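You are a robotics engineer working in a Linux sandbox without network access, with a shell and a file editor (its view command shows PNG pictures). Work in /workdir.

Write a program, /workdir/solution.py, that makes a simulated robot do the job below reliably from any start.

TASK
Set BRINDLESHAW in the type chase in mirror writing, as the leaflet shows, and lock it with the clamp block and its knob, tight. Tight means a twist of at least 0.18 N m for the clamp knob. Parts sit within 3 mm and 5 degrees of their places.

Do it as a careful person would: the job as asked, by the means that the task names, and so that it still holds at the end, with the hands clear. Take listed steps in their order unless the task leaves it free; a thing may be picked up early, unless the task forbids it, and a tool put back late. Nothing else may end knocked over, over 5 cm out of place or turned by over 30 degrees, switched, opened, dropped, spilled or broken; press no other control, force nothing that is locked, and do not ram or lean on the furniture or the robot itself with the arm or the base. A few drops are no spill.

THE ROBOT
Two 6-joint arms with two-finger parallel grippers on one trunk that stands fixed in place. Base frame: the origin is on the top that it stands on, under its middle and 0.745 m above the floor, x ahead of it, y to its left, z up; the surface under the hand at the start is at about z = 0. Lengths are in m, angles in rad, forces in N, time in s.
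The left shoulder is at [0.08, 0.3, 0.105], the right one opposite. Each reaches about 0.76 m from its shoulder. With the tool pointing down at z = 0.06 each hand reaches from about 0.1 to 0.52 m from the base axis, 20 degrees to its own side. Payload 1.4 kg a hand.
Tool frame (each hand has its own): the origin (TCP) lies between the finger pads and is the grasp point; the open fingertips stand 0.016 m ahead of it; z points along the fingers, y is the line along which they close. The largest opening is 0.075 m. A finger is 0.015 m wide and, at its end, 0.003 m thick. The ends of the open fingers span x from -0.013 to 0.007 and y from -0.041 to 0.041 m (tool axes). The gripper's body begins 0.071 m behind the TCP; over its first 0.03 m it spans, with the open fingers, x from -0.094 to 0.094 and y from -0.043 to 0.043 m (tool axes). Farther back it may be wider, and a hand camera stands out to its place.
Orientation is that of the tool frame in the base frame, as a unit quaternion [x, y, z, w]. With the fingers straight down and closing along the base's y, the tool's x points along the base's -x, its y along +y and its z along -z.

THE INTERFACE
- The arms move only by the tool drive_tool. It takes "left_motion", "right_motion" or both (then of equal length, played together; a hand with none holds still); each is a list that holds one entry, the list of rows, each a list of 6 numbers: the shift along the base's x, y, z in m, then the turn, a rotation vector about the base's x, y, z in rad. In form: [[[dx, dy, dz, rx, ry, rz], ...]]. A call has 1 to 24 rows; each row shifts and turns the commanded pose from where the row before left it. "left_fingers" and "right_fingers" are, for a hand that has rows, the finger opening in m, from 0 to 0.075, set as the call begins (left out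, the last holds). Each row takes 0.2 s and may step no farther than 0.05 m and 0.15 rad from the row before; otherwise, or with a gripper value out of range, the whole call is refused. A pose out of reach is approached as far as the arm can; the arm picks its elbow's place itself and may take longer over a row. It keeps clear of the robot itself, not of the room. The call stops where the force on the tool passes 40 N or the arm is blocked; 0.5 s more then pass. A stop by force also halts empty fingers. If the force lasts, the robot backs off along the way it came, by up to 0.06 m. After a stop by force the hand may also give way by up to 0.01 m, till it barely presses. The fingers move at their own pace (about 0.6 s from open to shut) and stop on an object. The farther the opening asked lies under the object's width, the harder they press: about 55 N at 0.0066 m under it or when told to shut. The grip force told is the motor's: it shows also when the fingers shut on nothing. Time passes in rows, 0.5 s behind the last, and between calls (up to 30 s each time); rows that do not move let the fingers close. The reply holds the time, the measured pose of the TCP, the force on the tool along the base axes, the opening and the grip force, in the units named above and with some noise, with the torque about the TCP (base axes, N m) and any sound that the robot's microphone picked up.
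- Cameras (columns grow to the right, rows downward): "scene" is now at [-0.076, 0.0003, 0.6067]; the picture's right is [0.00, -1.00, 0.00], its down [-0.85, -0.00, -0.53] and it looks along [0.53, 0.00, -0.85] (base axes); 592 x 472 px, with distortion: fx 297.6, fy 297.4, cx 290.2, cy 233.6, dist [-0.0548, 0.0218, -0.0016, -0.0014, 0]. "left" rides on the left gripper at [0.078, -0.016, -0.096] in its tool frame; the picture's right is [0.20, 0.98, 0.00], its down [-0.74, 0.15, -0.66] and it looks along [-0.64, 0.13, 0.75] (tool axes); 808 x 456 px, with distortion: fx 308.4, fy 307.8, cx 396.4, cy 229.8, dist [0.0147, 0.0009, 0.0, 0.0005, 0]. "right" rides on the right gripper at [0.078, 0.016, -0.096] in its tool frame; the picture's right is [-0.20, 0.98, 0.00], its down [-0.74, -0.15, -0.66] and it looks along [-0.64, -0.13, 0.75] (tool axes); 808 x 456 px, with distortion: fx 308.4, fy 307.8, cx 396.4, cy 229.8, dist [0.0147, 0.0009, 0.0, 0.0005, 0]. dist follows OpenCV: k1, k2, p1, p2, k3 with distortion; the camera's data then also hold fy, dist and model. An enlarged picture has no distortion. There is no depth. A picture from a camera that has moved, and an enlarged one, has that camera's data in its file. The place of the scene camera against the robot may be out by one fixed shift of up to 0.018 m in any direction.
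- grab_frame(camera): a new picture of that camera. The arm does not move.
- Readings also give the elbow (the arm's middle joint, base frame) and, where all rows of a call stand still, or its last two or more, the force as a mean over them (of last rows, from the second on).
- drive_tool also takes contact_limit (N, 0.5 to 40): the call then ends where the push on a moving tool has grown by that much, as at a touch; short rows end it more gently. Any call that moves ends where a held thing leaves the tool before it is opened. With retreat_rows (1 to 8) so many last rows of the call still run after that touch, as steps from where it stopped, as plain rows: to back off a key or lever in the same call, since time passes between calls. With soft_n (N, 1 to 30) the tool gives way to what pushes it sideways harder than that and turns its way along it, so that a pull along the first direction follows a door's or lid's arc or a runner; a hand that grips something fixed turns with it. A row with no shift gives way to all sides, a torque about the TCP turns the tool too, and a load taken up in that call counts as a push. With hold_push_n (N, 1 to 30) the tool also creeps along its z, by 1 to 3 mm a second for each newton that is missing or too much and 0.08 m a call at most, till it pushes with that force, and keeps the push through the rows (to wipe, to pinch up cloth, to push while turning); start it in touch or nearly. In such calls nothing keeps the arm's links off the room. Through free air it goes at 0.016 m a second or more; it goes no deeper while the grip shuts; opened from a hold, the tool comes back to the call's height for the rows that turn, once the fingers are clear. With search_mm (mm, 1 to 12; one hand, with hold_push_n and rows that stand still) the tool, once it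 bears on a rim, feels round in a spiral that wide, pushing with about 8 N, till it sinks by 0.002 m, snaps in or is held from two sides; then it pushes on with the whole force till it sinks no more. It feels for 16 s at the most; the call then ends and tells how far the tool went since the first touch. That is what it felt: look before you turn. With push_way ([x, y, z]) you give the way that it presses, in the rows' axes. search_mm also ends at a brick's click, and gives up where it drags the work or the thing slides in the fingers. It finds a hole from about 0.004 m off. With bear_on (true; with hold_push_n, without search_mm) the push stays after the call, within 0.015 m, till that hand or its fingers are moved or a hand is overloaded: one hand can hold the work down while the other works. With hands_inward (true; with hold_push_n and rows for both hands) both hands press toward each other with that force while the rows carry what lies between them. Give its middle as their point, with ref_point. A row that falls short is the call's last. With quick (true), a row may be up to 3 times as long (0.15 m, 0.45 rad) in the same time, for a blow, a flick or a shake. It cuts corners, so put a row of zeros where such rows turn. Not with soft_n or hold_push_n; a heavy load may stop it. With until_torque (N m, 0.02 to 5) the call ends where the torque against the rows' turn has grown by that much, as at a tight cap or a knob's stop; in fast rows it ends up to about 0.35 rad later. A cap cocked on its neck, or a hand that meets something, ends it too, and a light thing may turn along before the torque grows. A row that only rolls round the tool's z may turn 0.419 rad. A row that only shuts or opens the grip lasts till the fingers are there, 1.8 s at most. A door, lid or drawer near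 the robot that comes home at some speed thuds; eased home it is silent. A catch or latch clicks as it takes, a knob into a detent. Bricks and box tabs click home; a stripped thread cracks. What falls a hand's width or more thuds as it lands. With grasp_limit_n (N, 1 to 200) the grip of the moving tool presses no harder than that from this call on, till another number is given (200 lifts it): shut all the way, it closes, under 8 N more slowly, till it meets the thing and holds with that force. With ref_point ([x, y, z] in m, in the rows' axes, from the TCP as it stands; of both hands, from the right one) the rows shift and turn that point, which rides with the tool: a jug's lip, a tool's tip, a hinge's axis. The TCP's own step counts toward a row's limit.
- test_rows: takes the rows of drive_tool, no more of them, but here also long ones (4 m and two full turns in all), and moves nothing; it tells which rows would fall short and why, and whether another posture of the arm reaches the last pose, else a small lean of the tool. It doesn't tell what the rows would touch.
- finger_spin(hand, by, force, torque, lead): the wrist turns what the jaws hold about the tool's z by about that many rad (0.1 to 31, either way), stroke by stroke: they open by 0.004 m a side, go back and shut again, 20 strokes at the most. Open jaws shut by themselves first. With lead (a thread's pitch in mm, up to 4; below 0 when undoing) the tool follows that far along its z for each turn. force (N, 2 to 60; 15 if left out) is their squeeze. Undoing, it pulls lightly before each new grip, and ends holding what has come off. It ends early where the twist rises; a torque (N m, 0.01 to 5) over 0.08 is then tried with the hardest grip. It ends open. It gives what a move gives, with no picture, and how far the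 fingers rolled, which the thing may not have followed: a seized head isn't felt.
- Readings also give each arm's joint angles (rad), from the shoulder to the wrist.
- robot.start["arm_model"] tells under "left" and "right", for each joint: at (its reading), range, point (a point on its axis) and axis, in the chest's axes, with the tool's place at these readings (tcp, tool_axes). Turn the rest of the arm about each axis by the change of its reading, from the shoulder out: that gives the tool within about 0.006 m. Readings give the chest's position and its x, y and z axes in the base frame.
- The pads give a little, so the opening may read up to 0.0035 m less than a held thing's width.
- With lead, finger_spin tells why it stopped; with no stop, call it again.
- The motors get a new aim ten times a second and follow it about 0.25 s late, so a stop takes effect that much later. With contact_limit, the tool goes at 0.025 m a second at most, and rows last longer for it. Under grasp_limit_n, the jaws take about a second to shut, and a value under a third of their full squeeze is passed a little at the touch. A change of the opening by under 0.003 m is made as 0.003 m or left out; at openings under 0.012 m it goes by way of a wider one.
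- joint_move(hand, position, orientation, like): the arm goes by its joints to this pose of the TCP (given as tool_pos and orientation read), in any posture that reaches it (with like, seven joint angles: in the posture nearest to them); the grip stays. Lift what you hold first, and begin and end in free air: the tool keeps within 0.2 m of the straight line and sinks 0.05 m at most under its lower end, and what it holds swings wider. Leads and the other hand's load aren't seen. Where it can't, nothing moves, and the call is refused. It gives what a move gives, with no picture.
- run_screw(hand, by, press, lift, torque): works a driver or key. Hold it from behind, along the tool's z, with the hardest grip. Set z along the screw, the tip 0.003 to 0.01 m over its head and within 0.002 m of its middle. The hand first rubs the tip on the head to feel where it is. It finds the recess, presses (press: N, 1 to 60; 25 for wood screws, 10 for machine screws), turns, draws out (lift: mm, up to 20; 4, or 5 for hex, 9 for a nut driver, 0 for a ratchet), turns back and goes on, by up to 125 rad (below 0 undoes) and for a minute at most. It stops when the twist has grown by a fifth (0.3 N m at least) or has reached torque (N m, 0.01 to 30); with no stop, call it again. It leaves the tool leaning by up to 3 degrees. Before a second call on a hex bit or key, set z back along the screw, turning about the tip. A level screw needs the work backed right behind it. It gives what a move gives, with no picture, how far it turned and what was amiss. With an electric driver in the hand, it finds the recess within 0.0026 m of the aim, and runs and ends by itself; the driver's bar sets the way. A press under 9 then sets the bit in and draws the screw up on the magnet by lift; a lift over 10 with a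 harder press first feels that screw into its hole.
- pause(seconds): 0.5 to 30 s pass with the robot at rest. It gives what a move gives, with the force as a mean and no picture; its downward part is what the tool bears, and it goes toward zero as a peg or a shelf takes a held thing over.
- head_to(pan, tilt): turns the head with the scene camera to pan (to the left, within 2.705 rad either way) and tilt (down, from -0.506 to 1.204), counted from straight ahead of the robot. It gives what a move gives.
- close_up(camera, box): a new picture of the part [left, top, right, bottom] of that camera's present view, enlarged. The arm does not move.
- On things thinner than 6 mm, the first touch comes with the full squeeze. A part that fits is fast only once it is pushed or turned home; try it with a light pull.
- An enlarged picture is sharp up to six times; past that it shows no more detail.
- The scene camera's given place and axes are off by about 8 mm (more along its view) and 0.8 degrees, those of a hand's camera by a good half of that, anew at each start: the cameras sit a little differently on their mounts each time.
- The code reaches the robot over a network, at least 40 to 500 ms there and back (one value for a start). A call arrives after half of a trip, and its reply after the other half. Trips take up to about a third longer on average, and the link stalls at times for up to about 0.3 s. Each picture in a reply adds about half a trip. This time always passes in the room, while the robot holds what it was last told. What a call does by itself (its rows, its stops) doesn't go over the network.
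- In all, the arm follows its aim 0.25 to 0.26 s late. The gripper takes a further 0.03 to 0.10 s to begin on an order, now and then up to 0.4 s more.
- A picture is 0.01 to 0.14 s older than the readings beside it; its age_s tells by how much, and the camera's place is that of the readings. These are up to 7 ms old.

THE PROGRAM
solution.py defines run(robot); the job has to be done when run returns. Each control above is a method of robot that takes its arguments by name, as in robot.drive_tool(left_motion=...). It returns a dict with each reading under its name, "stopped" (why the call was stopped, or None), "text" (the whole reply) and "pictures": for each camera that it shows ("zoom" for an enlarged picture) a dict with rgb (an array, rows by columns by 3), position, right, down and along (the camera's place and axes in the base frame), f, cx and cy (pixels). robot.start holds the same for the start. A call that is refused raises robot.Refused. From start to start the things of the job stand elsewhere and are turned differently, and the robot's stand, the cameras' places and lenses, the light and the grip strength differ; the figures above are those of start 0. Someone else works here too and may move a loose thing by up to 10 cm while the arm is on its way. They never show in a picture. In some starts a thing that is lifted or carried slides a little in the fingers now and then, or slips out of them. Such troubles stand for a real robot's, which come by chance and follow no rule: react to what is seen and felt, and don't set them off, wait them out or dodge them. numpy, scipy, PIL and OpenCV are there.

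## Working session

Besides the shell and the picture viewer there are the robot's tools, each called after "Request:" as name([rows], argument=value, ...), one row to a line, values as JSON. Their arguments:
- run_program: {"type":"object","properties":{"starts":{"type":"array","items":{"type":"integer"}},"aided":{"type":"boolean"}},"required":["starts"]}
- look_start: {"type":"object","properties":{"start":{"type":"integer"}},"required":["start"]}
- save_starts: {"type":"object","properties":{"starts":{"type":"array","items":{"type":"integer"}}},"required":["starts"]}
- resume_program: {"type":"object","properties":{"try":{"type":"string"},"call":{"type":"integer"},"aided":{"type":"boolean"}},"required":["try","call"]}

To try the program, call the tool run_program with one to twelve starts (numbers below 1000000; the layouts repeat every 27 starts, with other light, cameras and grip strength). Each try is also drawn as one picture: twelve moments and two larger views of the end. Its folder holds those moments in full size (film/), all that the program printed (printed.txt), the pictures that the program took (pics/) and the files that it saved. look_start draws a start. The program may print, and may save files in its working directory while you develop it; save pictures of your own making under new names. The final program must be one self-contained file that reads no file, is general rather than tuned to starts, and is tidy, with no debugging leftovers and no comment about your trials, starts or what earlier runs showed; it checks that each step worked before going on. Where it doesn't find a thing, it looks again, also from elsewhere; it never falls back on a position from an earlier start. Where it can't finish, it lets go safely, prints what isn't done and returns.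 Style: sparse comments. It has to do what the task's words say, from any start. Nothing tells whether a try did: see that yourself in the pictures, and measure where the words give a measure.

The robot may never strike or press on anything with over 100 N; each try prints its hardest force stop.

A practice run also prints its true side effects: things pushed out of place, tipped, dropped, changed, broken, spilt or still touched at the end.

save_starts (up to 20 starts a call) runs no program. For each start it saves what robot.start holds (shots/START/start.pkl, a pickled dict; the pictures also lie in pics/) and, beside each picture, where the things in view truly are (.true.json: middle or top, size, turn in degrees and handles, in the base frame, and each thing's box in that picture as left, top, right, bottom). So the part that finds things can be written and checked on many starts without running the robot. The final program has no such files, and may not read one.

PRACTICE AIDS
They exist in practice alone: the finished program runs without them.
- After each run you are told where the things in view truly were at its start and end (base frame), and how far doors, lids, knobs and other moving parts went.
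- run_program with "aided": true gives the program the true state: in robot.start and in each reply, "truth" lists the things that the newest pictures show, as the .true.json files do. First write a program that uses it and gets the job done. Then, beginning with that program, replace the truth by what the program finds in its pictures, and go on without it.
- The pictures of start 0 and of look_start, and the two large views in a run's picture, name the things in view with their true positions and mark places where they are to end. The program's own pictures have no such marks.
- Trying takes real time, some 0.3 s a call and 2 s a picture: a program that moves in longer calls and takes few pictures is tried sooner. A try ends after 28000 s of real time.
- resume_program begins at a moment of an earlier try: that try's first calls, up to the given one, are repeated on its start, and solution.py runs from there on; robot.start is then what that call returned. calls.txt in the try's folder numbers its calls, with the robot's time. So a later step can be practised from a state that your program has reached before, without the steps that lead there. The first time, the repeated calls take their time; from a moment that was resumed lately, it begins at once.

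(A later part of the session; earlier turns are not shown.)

Request:
run_program(starts=[167,194,191,181,185,162,157,161,149,141], aided=true)

```text
start 167: the program ran to its end; ended at 1072 s after 727 calls; force stops 0; side effects: none; picture: runs/040_start167/film.png
truly, at the start (base frame, m): type chase middle [0.169, 0.123, 0.02], turned -134.0 degrees; letter b type middle [0.25, -0.183, 0.016], turned -67.0 degrees; letter r type middle [0.376, 0.343, 0.016], turned -92.0 degrees; letter i type middle [0.325, 0.42, 0.016], turned -92.0 degrees; letter n type middle [0.231, -0.137, 0.016], turned -67.0 degrees; letter d type middle [0.281, -0.116, 0.016], turned -67.0 degrees; letter l type middle [0.3, -0.162, 0.016], turned -67.0 degrees; letter e type middle [0.381, 0.493, 0.016], turned -92.0 degrees; letter s type middle [0.261, -0.07, 0.016], turned -67.0 degrees; letter h type middle [0.378, 0.393, 0.016], turned -92.0 degrees; letter a type middle [0.327, 0.47, 0.016], turned -92.0 degrees; letter w type middle [0.323, 0.37, 0.016], turned -92.0 degrees; clamp block middle [0.343, 0.056, 0.011], turned -63.0 degrees; clamp knob middle [0.173, 0.292, 0.009], turned -5.0 degrees; letter c type middle [0.32, -0.208, 0.016], turned -67.0 degrees; left type tray middle [0.352, 0.419, 0.006], turned -92.0 degrees
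truly, at the end (base frame, m): type chase middle [0.169, 0.123, 0.02], turned -134.0 degrees; letter b type middle [0.096, 0.047, 0.024], turned -134.0 degrees; letter r type middle [0.105, 0.058, 0.024], turned -134.0 degrees; letter i type middle [0.114, 0.066, 0.024], turned -134.0 degrees; letter n type middle [0.122, 0.075, 0.024], turned -134.0 degrees; letter d type middle [0.133, 0.086, 0.024], turned -134.0 degrees; letter l type middle [0.143, 0.096, 0.024], turned -134.0 degrees; letter e type middle [0.152, 0.106, 0.024], turned -134.0 degrees; letter s type middle [0.162, 0.116, 0.024], turned -134.0 degrees; letter h type middle [0.172, 0.126, 0.024], turned -134.0 degrees; letter a type middle [0.183, 0.138, 0.024], turned -134.0 degrees; letter w type middle [0.197, 0.152, 0.024], turned -134.0 degrees; clamp block middle [0.225, 0.182, 0.022], turned -134.0 degrees; clamp knob middle [0.236, 0.193, 0.042], turned -108.0 degrees; left type tray middle [0.352, 0.419, 0.006], turned -92.0 degrees; letter t type middle [0.38, 0.443, 0.016], turned -92.0 degrees
BRINDLESHAW is set and the knob is tight.
real seconds 802 cpu 46 calls 727 troubles at [166, 425, 443]

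start 194: the program ran to its end; ended at 1198 s after 670 calls; force stops 0; side effects: none; picture: runs/040_start194/film.png
truly, at the start (base frame, m): type chase middle [0.169, 0.123, 0.02], turned -134.0 degrees; letter b type middle [0.25, -0.183, 0.016], turned -67.0 degrees; letter r type middle [0.376, 0.343, 0.016], turned -92.0 degrees; letter i type middle [0.325, 0.42, 0.016], turned -92.0 degrees; letter n type middle [0.231, -0.137, 0.016], turned -67.0 degrees; letter d type middle [0.281, -0.116, 0.016], turned -67.0 degrees; letter l type middle [0.3, -0.162, 0.016], turned -67.0 degrees; letter e type middle [0.381, 0.493, 0.016], turned -92.0 degrees; letter s type middle [0.261, -0.07, 0.016], turned -67.0 degrees; letter h type middle [0.378, 0.393, 0.016], turned -92.0 degrees; letter a type middle [0.327, 0.47, 0.016], turned -92.0 degrees; letter w type middle [0.323, 0.37, 0.016], turned -92.0 degrees; clamp block middle [0.343, 0.056, 0.011], turned -63.0 degrees; clamp knob middle [0.173, 0.292, 0.009], turned -5.0 degrees; letter c type middle [0.32, -0.208, 0.016], turned -67.0 degrees; left type tray middle [0.352, 0.419, 0.006], turned -92.0 degrees
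truly, at the end (base frame, m): type chase middle [0.17, 0.123, 0.02], turned -134.0 degrees; letter b type middle [0.096, 0.048, 0.024], turned -134.0 degrees; letter r type middle [0.105, 0.058, 0.024], turned -134.0 degrees; letter i type middle [0.114, 0.067, 0.024], turned -134.0 degrees; letter n type middle [0.123, 0.075, 0.024], turned -134.0 degrees; letter d type middle [0.133, 0.087, 0.024], turned -134.0 degrees; letter l type middle [0.144, 0.096, 0.024], turned -134.0 degrees; letter e type middle [0.152, 0.106, 0.024], turned -134.0 degrees; letter s type middle [0.162, 0.115, 0.024], turned -134.0 degrees; letter h type middle [0.172, 0.126, 0.024], turned -134.0 degrees; letter a type middle [0.184, 0.138, 0.024], turned -134.0 degrees; letter w type middle [0.198, 0.153, 0.024], turned -134.0 degrees; clamp block middle [0.227, 0.182, 0.022], turned -134.0 degrees; clamp knob middle [0.237, 0.193, 0.042], turned -115.0 degrees; left type tray middle [0.352, 0.419, 0.006], turned -92.0 degrees; letter t type middle [0.38, 0.443, 0.016], turned -92.0 degrees
BRINDLESHAW is set and the knob is tight.
real seconds 824 cpu 45 calls 670 troubles at []

start 191: the program ran to its end; ended at 1258 s after 813 calls; force stops 0; side effects: none; picture: runs/040_start191/film.png
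truly, at the start (base frame, m): type chase middle [0.326, -0.223, 0.02], turned 61.0 degrees; letter b type middle [0.146, -0.568, 0.016], turned -51.0 degrees; letter r type middle [0.356, -0.018, 0.016], turned -86.0 degrees; letter i type middle [0.297, 0.054, 0.016], turned -86.0 degrees; letter n type middle [0.115, -0.529, 0.016], turned -51.0 degrees; letter d type middle [0.157, -0.495, 0.016], turned -51.0 degrees; letter l type middle [0.188, -0.534, 0.016], turned -51.0 degrees; letter e type middle [0.346, 0.132, 0.016], turned -86.0 degrees; letter s type middle [0.126, -0.456, 0.016], turned -51.0 degrees; letter h type middle [0.352, 0.032, 0.016], turned -86.0 degrees; letter a type middle [0.294, 0.104, 0.016], turned -86.0 degrees; letter w type middle [0.3, 0.004, 0.016], turned -86.0 degrees; clamp block middle [0.139, -0.247, 0.011], turned 60.0 degrees; clamp knob middle [0.326, -0.439, 0.009], turned 116.0 degrees; leaflet middle [0.569, -0.267, 0.133], turned -98.0 degrees; letter t type middle [0.349, 0.082, 0.016], turned -86.0 degrees
truly, at the end (base frame, m): type chase middle [0.326, -0.223, 0.02], turned 61.0 degrees; letter b type middle [0.377, -0.13, 0.024], turned 61.0 degrees; letter r type middle [0.37, -0.143, 0.024], turned 61.0 degrees; letter i type middle [0.364, -0.153, 0.024], turned 61.0 degrees; letter n type middle [0.359, -0.165, 0.024], turned 61.0 degrees; letter d type middle [0.351, -0.178, 0.024], turned 61.0 degrees; letter l type middle [0.344, -0.191, 0.024], turned 61.0 degrees; letter e type middle [0.338, -0.202, 0.024], turned 61.0 degrees; letter s type middle [0.331, -0.214, 0.024], turned 61.0 degrees; letter h type middle [0.324, -0.227, 0.024], turned 61.0 degrees; letter a type middle [0.316,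 -0.241, 0.024], turned 62.0 degrees; letter w type middle [0.306, -0.258, 0.024], turned 61.0 degrees; clamp block middle [0.287, -0.295, 0.022], turned 62.0 degrees; clamp knob middle [0.28, -0.308, 0.042], turned 98.0 degrees; right type tray middle [0.152, -0.532, 0.006], turned -51.0 degrees; letter c type middle [0.22, -0.574, 0.016], turned -51.0 degrees
BRINDLESHAW is set and the knob is tight.
real seconds 875 cpu 54 calls 813 troubles at [293]

start 181: the program ran to its end; ended at 1208 s after 740 calls; force stops 0; side effects: none; picture: runs/040_start181/film.png
truly, at the start (base frame, m): type chase middle [0.237, -0.241, 0.02], turned -129.0 degrees; letter b type middle [0.177, -0.527, 0.016], turned -115.0 degrees; letter r type middle [0.373, -0.022, 0.016], turned -87.0 degrees; letter i type middle [0.316, 0.051, 0.016], turned -87.0 degrees; letter n type middle [0.198, -0.482, 0.016], turned -115.0 degrees; letter d type middle [0.247, -0.505, 0.016], turned -115.0 degrees; letter l type middle [0.226, -0.55, 0.016], turned -115.0 degrees; letter e type middle [0.367, 0.128, 0.016], turned -87.0 degrees; letter h type middle [0.371, 0.028, 0.016], turned -87.0 degrees; letter a type middle [0.314, 0.101, 0.016], turned -87.0 degrees; letter w type middle [0.318, 0.001, 0.016], turned -87.0 degrees; clamp block middle [0.108, -0.01, 0.011], turned 132.0 degrees; clamp knob middle [0.412, -0.427, 0.009], turned 138.0 degrees; letter t type middle [0.369, 0.078, 0.016], turned -87.0 degrees; leaflet middle [0.575, -0.114, 0.133], turned -93.0 degrees; left type tray middle [0.343, 0.052, 0.006], turned -87.0 degrees
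truly, at the end (base frame, m): type chase middle [0.237, -0.241, 0.02], turned -129.0 degrees; letter b type middle [0.172, -0.324, 0.024], turned -129.0 degrees; letter r type middle [0.18, -0.313, 0.024], turned -129.0 degrees; letter i type middle [0.188, -0.304, 0.024], turned -129.0 degrees; letter n type middle [0.196, -0.293, 0.024], turned -129.0 degrees; letter d type middle [0.205, -0.281, 0.024], turned -129.0 degrees; letter l type middle [0.215, -0.27, 0.024], turned -129.0 degrees; letter e type middle [0.223, -0.26, 0.024], turned -129.0 degrees; letter s type middle [0.231, -0.249, 0.024], turned -129.0 degrees; letter h type middle [0.24, -0.238, 0.024], turned -129.0 degrees; letter a type middle [0.25, -0.225, 0.024], turned -129.0 degrees; letter w type middle [0.263, -0.21, 0.024], turned -129.0 degrees; clamp block middle [0.288, -0.178, 0.022], turned -129.0 degrees; clamp knob middle [0.297, -0.166, 0.042], turned 109.0 degrees; right type tray middle [0.212, -0.516, 0.006], turned -115.0 degrees; letter c type middle [0.204, -0.595, 0.016], turned -115.0 degrees
BRINDLESHAW is set and the knob is tight.
real seconds 814 cpu 60 calls 740 troubles at [232]

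start 185: the program ran to its end; ended at 1491 s after 961 calls; force stops 0; side effects: none; picture: runs/040_start185/film.png
truly, at the start (base frame, m): type chase middle [0.156, 0.017, 0.02], turned -98.0 degrees; letter r type middle [0.359, 0.261, 0.016], turned -67.0 degrees; letter i type middle [0.28, 0.309, 0.016], turned -67.0 degrees; letter n type middle [0.168, -0.307, 0.016], turned -90.0 degrees; letter d type middle [0.222, -0.307, 0.016], turned -90.0 degrees; letter l type middle [0.222, -0.357, 0.016], turned -90.0 degrees; letter e type middle [0.301, 0.399, 0.016], turned -67.0 degrees; letter s type middle [0.222, -0.257, 0.016], turned -90.0 degrees; letter h type middle [0.34, 0.307, 0.016], turned -67.0 degrees; letter a type middle [0.261, 0.355, 0.016], turned -67.0 degrees; letter w type middle [0.3, 0.263, 0.016], turned -67.0 degrees; clamp block middle [0.4, 0.041, 0.011], turned -68.0 degrees; clamp knob middle [0.29, -0.024, 0.009], turned -10.0 degrees; letter t type middle [0.32, 0.353, 0.016], turned -67.0 degrees; left type tray middle [0.305, 0.319, 0.006], turned -67.0 degrees; right type tray middle [0.195, -0.332, 0.006], turned -90.0 degrees
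truly, at the end (base frame, m): type chase middle [0.156, 0.017, 0.02], turned -98.0 degrees; letter b type middle [0.142, -0.087, 0.024], turned -98.0 degrees; letter r type middle [0.144, -0.073, 0.024], turned -98.0 degrees; letter i type middle [0.145, -0.062, 0.024], turned -98.0 degrees; letter n type middle [0.147, -0.049, 0.024], turned -98.0 degrees; letter d type middle [0.149, -0.033, 0.024], turned -98.0 degrees; letter l type middle [0.151, -0.02, 0.024], turned -98.0 degrees; letter e type middle [0.153, -0.007, 0.024], turned -98.0 degrees; letter s type middle [0.155, 0.007, 0.024], turned -98.0 degrees; letter h type middle [0.157, 0.022, 0.024], turned -97.0 degrees; letter a type middle [0.159, 0.038, 0.024], turned -97.0 degrees; letter w type middle [0.162, 0.057, 0.024], turned -97.0 degrees; clamp block middle [0.167, 0.099, 0.022], turned -98.0 degrees; clamp knob middle [0.17, 0.113, 0.042], turned 87.0 degrees; letter c type middle [0.223, -0.407, 0.016], turned -90.0 degrees; right type tray middle [0.195, -0.332, 0.006], turned -90.0 degrees
BRINDLESHAW is set and the knob is tight.
real seconds 958 cpu 78 calls 960 troubles at [219, 352, 357, 360, 366, 373, 379, 387, 395, 403, 409, 416, 446, 539, 716]

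start 162: the program ran to its end; ended at 1530 s after 873 calls; force stops 0; side effects: none; picture: runs/040_start162/film.png
truly, at the start (base frame, m): type chase middle [0.193, 0.12, 0.02], turned -75.0 degrees; letter b type middle [0.209, -0.255, 0.016], turned -101.0 degrees; letter r type middle [0.389, 0.195, 0.016], turned -91.0 degrees; letter i type middle [0.336, 0.271, 0.016], turned -91.0 degrees; letter n type middle [0.219, -0.206, 0.016], turned -101.0 degrees; letter d type middle [0.272, -0.217, 0.016], turned -101.0 degrees; letter l type middle [0.262, -0.266, 0.016], turned -101.0 degrees; letter e type middle [0.391, 0.345, 0.016], turned -91.0 degrees; letter s type middle [0.282, -0.168, 0.016], turned -101.0 degrees; letter h type middle [0.39, 0.245, 0.016], turned -91.0 degrees; letter a type middle [0.337, 0.321, 0.016], turned -91.0 degrees; letter w type middle [0.336, 0.221, 0.016], turned -91.0 degrees; clamp block middle [0.419, -0.031, 0.011], turned 20.0 degrees; clamp knob middle [0.241, -0.074, 0.009], turned 82.0 degrees; letter t type middle [0.391, 0.295, 0.016], turned -91.0 degrees; left type tray middle [0.363, 0.27, 0.006], turned -91.0 degrees
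truly, at the end (base frame, m): type chase middle [0.193, 0.12, 0.02], turned -75.0 degrees; letter b type middle [0.22, 0.018, 0.024], turned -75.0 degrees; letter r type middle [0.217, 0.032, 0.024], turned -75.0 degrees; letter i type middle [0.213, 0.043, 0.024], turned -75.0 degrees; letter n type middle [0.21, 0.055, 0.024], turned -75.0 degrees; letter d type middle [0.206, 0.07, 0.024], turned -76.0 degrees; letter l type middle [0.202, 0.084, 0.024], turned -76.0 degrees; letter e type middle [0.199, 0.097, 0.024], turned -76.0 degrees; letter s type middle [0.196, 0.11, 0.024], turned -76.0 degrees; letter h type middle [0.192, 0.124, 0.024], turned -76.0 degrees; letter a type middle [0.188, 0.141, 0.024], turned -75.0 degrees; letter w type middle [0.183, 0.16, 0.024], turned -75.0 degrees; clamp block middle [0.173, 0.2, 0.022], turned -75.0 degrees; clamp knob middle [0.169, 0.214, 0.042], turned -85.0 degrees; letter c type middle [0.252, -0.315, 0.016], turned -101.0 degrees; right type tray middle [0.24, -0.236, 0.006], turned -101.0 degrees
BRINDLESHAW is set and the knob is tight.
real seconds 1016 cpu 51 calls 873 troubles at [359]

start 157: the program ran to its end; ended at 1098 s after 635 calls; force stops 0; side effects: none; picture: runs/040_start157/film.png
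truly, at the start (base frame, m): type chase middle [0.199, -0.008, 0.02], turned -175.0 degrees; letter b type middle [0.264, -0.258, 0.016], turned -98.0 degrees; letter r type middle [0.298, 0.134, 0.016], turned -95.0 degrees; letter i type middle [0.25, 0.213, 0.016], turned -95.0 degrees; letter n type middle [0.271, -0.209, 0.016], turned -98.0 degrees; letter d type middle [0.325, -0.217, 0.016], turned -98.0 degrees; letter l type middle [0.318, -0.266, 0.016], turned -98.0 degrees; letter e type middle [0.311, 0.283, 0.016], turned -95.0 degrees; letter s type middle [0.332, -0.167, 0.016], turned -98.0 degrees; letter h type middle [0.302, 0.183, 0.016], turned -95.0 degrees; letter a type middle [0.255, 0.263, 0.016], turned -95.0 degrees; letter w type middle [0.246, 0.163, 0.016], turned -95.0 degrees; clamp block middle [0.079, 0.14, 0.011], turned -128.0 degrees; clamp knob middle [0.124, -0.123, 0.009], turned -72.0 degrees; letter c type middle [0.31, -0.316, 0.016], turned -98.0 degrees; letter t type middle [0.306, 0.233, 0.016], turned -95.0 degrees
truly, at the end (base frame, m): type chase middle [0.198, -0.008, 0.02], turned -175.0 degrees; letter b type middle [0.093, -0.017, 0.024], turned -175.0 degrees; letter r type middle [0.107, -0.016, 0.024], turned -175.0 degrees; letter i type middle [0.119, -0.015, 0.024], turned -175.0 degrees; letter n type middle [0.132, -0.014, 0.024], turned -176.0 degrees; letter d type middle [0.147, -0.012, 0.024], turned -174.0 degrees; letter l type middle [0.161, -0.012, 0.024], turned -174.0 degrees; letter e type middle [0.174, -0.01, 0.024], turned -174.0 degrees; letter s type middle [0.188, -0.009, 0.024], turned -174.0 degrees; letter h type middle [0.203, -0.008, 0.024], turned -174.0 degrees; letter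 a type middle [0.219, -0.007, 0.024], turned -175.0 degrees; letter w type middle [0.238, -0.005, 0.024], turned -175.0 degrees; clamp block middle [0.281, -0.002, 0.022], turned -175.0 degrees; clamp knob middle [0.295, 0.0, 0.042], turned -12.0 degrees; letter c type middle [0.31, -0.316, 0.016], turned -98.0 degrees; letter t type middle [0.306, 0.233, 0.016], turned -95.0 degrees
BRINDLESHAW is set and the knob is tight.
real seconds 767 cpu 43 calls 635 troubles at [291]

start 161: the program ran to its end; ended at 3126 s after 2212 calls; force stops 0; side effects: none; picture: runs/040_start161/film.png
truly, at the start (base frame, m): type chase middle [0.117, -0.126, 0.02], turned -12.0 degrees; letter b type middle [0.238, -0.556, 0.016], turned -62.0 degrees; letter r type middle [0.191, 0.051, 0.016], turned -97.0 degrees; letter i type middle [0.147, 0.132, 0.016], turned -97.0 degrees; letter n type middle [0.214, -0.512, 0.016], turned -62.0 degrees; letter l type middle [0.286, -0.53, 0.016], turned -62.0 degrees; letter e type middle [0.21, 0.2, 0.016], turned -97.0 degrees; letter h type middle [0.198, 0.1, 0.016], turned -97.0 degrees; letter a type middle [0.153, 0.182, 0.016], turned -97.0 degrees; letter w type middle [0.141, 0.082, 0.016], turned -97.0 degrees; clamp block middle [0.268, -0.261, 0.011], turned 52.0 degrees; clamp knob middle [0.386, -0.145, 0.009], turned -9.0 degrees; leaflet middle [0.591, -0.216, 0.133], turned -91.0 degrees; letter t type middle [0.204, 0.15, 0.016], turned -97.0 degrees; right type tray middle [0.25, -0.521, 0.006], turned -62.0 degrees; left type tray middle [0.174, 0.129, 0.006], turned -97.0 degrees
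truly, at the end (base frame, m): type chase middle [0.113, -0.119, 0.02], turned -15.0 degrees; letter b type middle [0.215, -0.146, 0.024], turned -15.0 degrees; letter r type middle [0.202, -0.143, 0.024], turned -15.0 degrees; letter i type middle [0.19, -0.139, 0.024], turned -15.0 degrees; letter n type middle [0.178, -0.136, 0.024], turned -15.0 degrees; letter d type middle [0.162, -0.132, 0.024], turned -16.0 degrees; letter l type middle [0.148, -0.129, 0.024], turned -15.0 degrees; letter e type middle [0.136, -0.125, 0.024], turned -15.0 degrees; letter s type middle [0.123, -0.122, 0.024], turned -15.0 degrees; letter h type middle [0.108, -0.118, 0.024], turned -15.0 degrees; letter a type middle [0.093, -0.114, 0.024], turned -15.0 degrees; letter w type middle [0.074, -0.11, 0.024], turned -14.0 degrees; clamp block middle [0.034, -0.099, 0.023], turned -15.0 degrees; clamp knob middle [0.019, -0.095, 0.043], turned 73.0 degrees; right type tray middle [0.25, -0.521, 0.006], turned -62.0 degrees; letter c type middle [0.31, -0.574, 0.016], turned -62.0 degrees
Not done: knob (knob is not where it was).
real seconds 2401 cpu 107 calls 2212 troubles at [255, 278, 329, 397, 450, 933, 1109, 1267, 1400, 1572, 1701, 1797, 1896, 1979, 1993, 2094, 2181, 2188, 2197]

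start 149: the program ran to its end; ended at 1144 s after 705 calls; force stops 0; side effects: none; picture: runs/040_start149/film.png
truly, at the start (base frame, m): type chase middle [0.188, -0.101, 0.02], turned 163.0 degrees; letter b type middle [0.244, -0.454, 0.016], turned -88.0 degrees; letter r type middle [0.229, 0.03, 0.016], turned -89.0 degrees; letter i type middle [0.173, 0.104, 0.016], turned -89.0 degrees; letter n type middle [0.242, -0.404, 0.016], turned -88.0 degrees; letter d type middle [0.296, -0.403, 0.016], turned -88.0 degrees; letter l type middle [0.298, -0.453, 0.016], turned -88.0 degrees; letter e type middle [0.225, 0.18, 0.016], turned -89.0 degrees; letter s type middle [0.295, -0.353, 0.016], turned -88.0 degrees; letter h type middle [0.227, 0.08, 0.016], turned -89.0 degrees; letter a type middle [0.172, 0.154, 0.016], turned -89.0 degrees; letter w type middle [0.174, 0.054, 0.016], turned -89.0 degrees; clamp block middle [0.408, -0.263, 0.011], turned 85.0 degrees; letter c type middle [0.3, -0.503, 0.016], turned -88.0 degrees; right type tray middle [0.27, -0.429, 0.006], turned -88.0 degrees; letter t type middle [0.226, 0.13, 0.016], turned -89.0 degrees
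truly, at the end (base frame, m): type chase middle [0.188, -0.101, 0.02], turned 162.0 degrees; letter b type middle [0.087, -0.069, 0.024], turned 162.0 degrees; letter r type middle [0.1, -0.074, 0.024], turned 162.0 degrees; letter i type middle [0.112, -0.077, 0.024], turned 162.0 degrees; letter n type middle [0.124, -0.081, 0.024], turned 162.0 degrees; letter d type middle [0.139, -0.086, 0.024], turned 162.0 degrees; letter l type middle [0.153, -0.09, 0.024], turned 162.0 degrees; letter e type middle [0.165, -0.094, 0.024], turned 162.0 degrees; letter s type middle [0.178, -0.098, 0.024], turned 162.0 degrees; letter h type middle [0.192, -0.102, 0.024], turned 162.0 degrees; letter a type middle [0.208, -0.107, 0.024], turned 162.0 degrees; letter w type middle [0.226, -0.113, 0.024], turned 162.0 degrees; clamp block middle [0.266, -0.125, 0.022], turned 163.0 degrees; clamp knob middle [0.28, -0.13, 0.042], turned -173.0 degrees; right type tray middle [0.27, -0.429, 0.006], turned -88.0 degrees; letter c type middle [0.3, -0.503, 0.016], turned -88.0 degrees
BRINDLESHAW is set and the knob is tight.
real seconds 805 cpu 65 calls 705 troubles at [250, 273]

start 141: the program ran to its end; ended at 1227 s after 781 calls; force stops 0; side effects: none; picture: runs/040_start141/film.png
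truly, at the start (base frame, m): type chase middle [0.209, -0.102, 0.02], turned -144.0 degrees; letter b type middle [0.301, -0.458, 0.016], turned -85.0 degrees; letter r type middle [0.292, 0.098, 0.016], turned -101.0 degrees; letter i type middle [0.254, 0.182, 0.016], turned -101.0 degrees; letter n type middle [0.297, -0.408, 0.016], turned -85.0 degrees; letter d type middle [0.351, -0.403, 0.016], turned -85.0 degrees; letter l type middle [0.355, -0.453, 0.016], turned -85.0 degrees; letter e type middle [0.322, 0.245, 0.016], turned -101.0 degrees; letter s type middle [0.346, -0.354, 0.016], turned -85.0 degrees; letter h type middle [0.302, 0.147, 0.016], turned -101.0 degrees; letter a type middle [0.264, 0.231, 0.016], turned -101.0 degrees; letter w type middle [0.244, 0.133, 0.016], turned -101.0 degrees; clamp block middle [0.165, 0.065, 0.011], turned 100.0 degrees; clamp knob middle [0.113, -0.427, 0.009], turned -96.0 degrees; letter t type middle [0.312, 0.196, 0.016], turned -101.0 degrees; right type tray middle [0.326, -0.431, 0.006], turned -85.0 degrees
truly, at the end (base frame, m): type chase middle [0.208, -0.102, 0.02], turned -144.0 degrees; letter b type middle [0.123, -0.165, 0.024], turned -144.0 degrees; letter r type middle [0.134, -0.156, 0.024], turned -144.0 degrees; letter i type middle [0.144, -0.149, 0.024], turned -144.0 degrees; letter n type middle [0.154, -0.142, 0.024], turned -144.0 degrees; letter d type middle [0.167, -0.132, 0.024], turned -145.0 degrees; letter l type middle [0.179, -0.124, 0.024], turned -145.0 degrees; letter e type middle [0.19, -0.116, 0.024], turned -145.0 degrees; letter s type middle [0.201, -0.108, 0.024], turned -145.0 degrees; letter h type middle [0.212, -0.099, 0.024], turned -145.0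 degrees; letter a type middle [0.226, -0.09, 0.024], turned -145.0 degrees; letter w type middle [0.241, -0.079, 0.024], turned -144.0 degrees; clamp block middle [0.274, -0.055, 0.022], turned -144.0 degrees; clamp knob middle [0.287, -0.046, 0.042], turned -22.0 degrees; right type tray middle [0.326, -0.431, 0.006], turned -85.0 degrees; letter c type middle [0.359, -0.503, 0.016], turned -85.0 degrees
BRINDLESHAW is set and the knob is tight.
real seconds 837 cpu 55 calls 781 troubles at []
```

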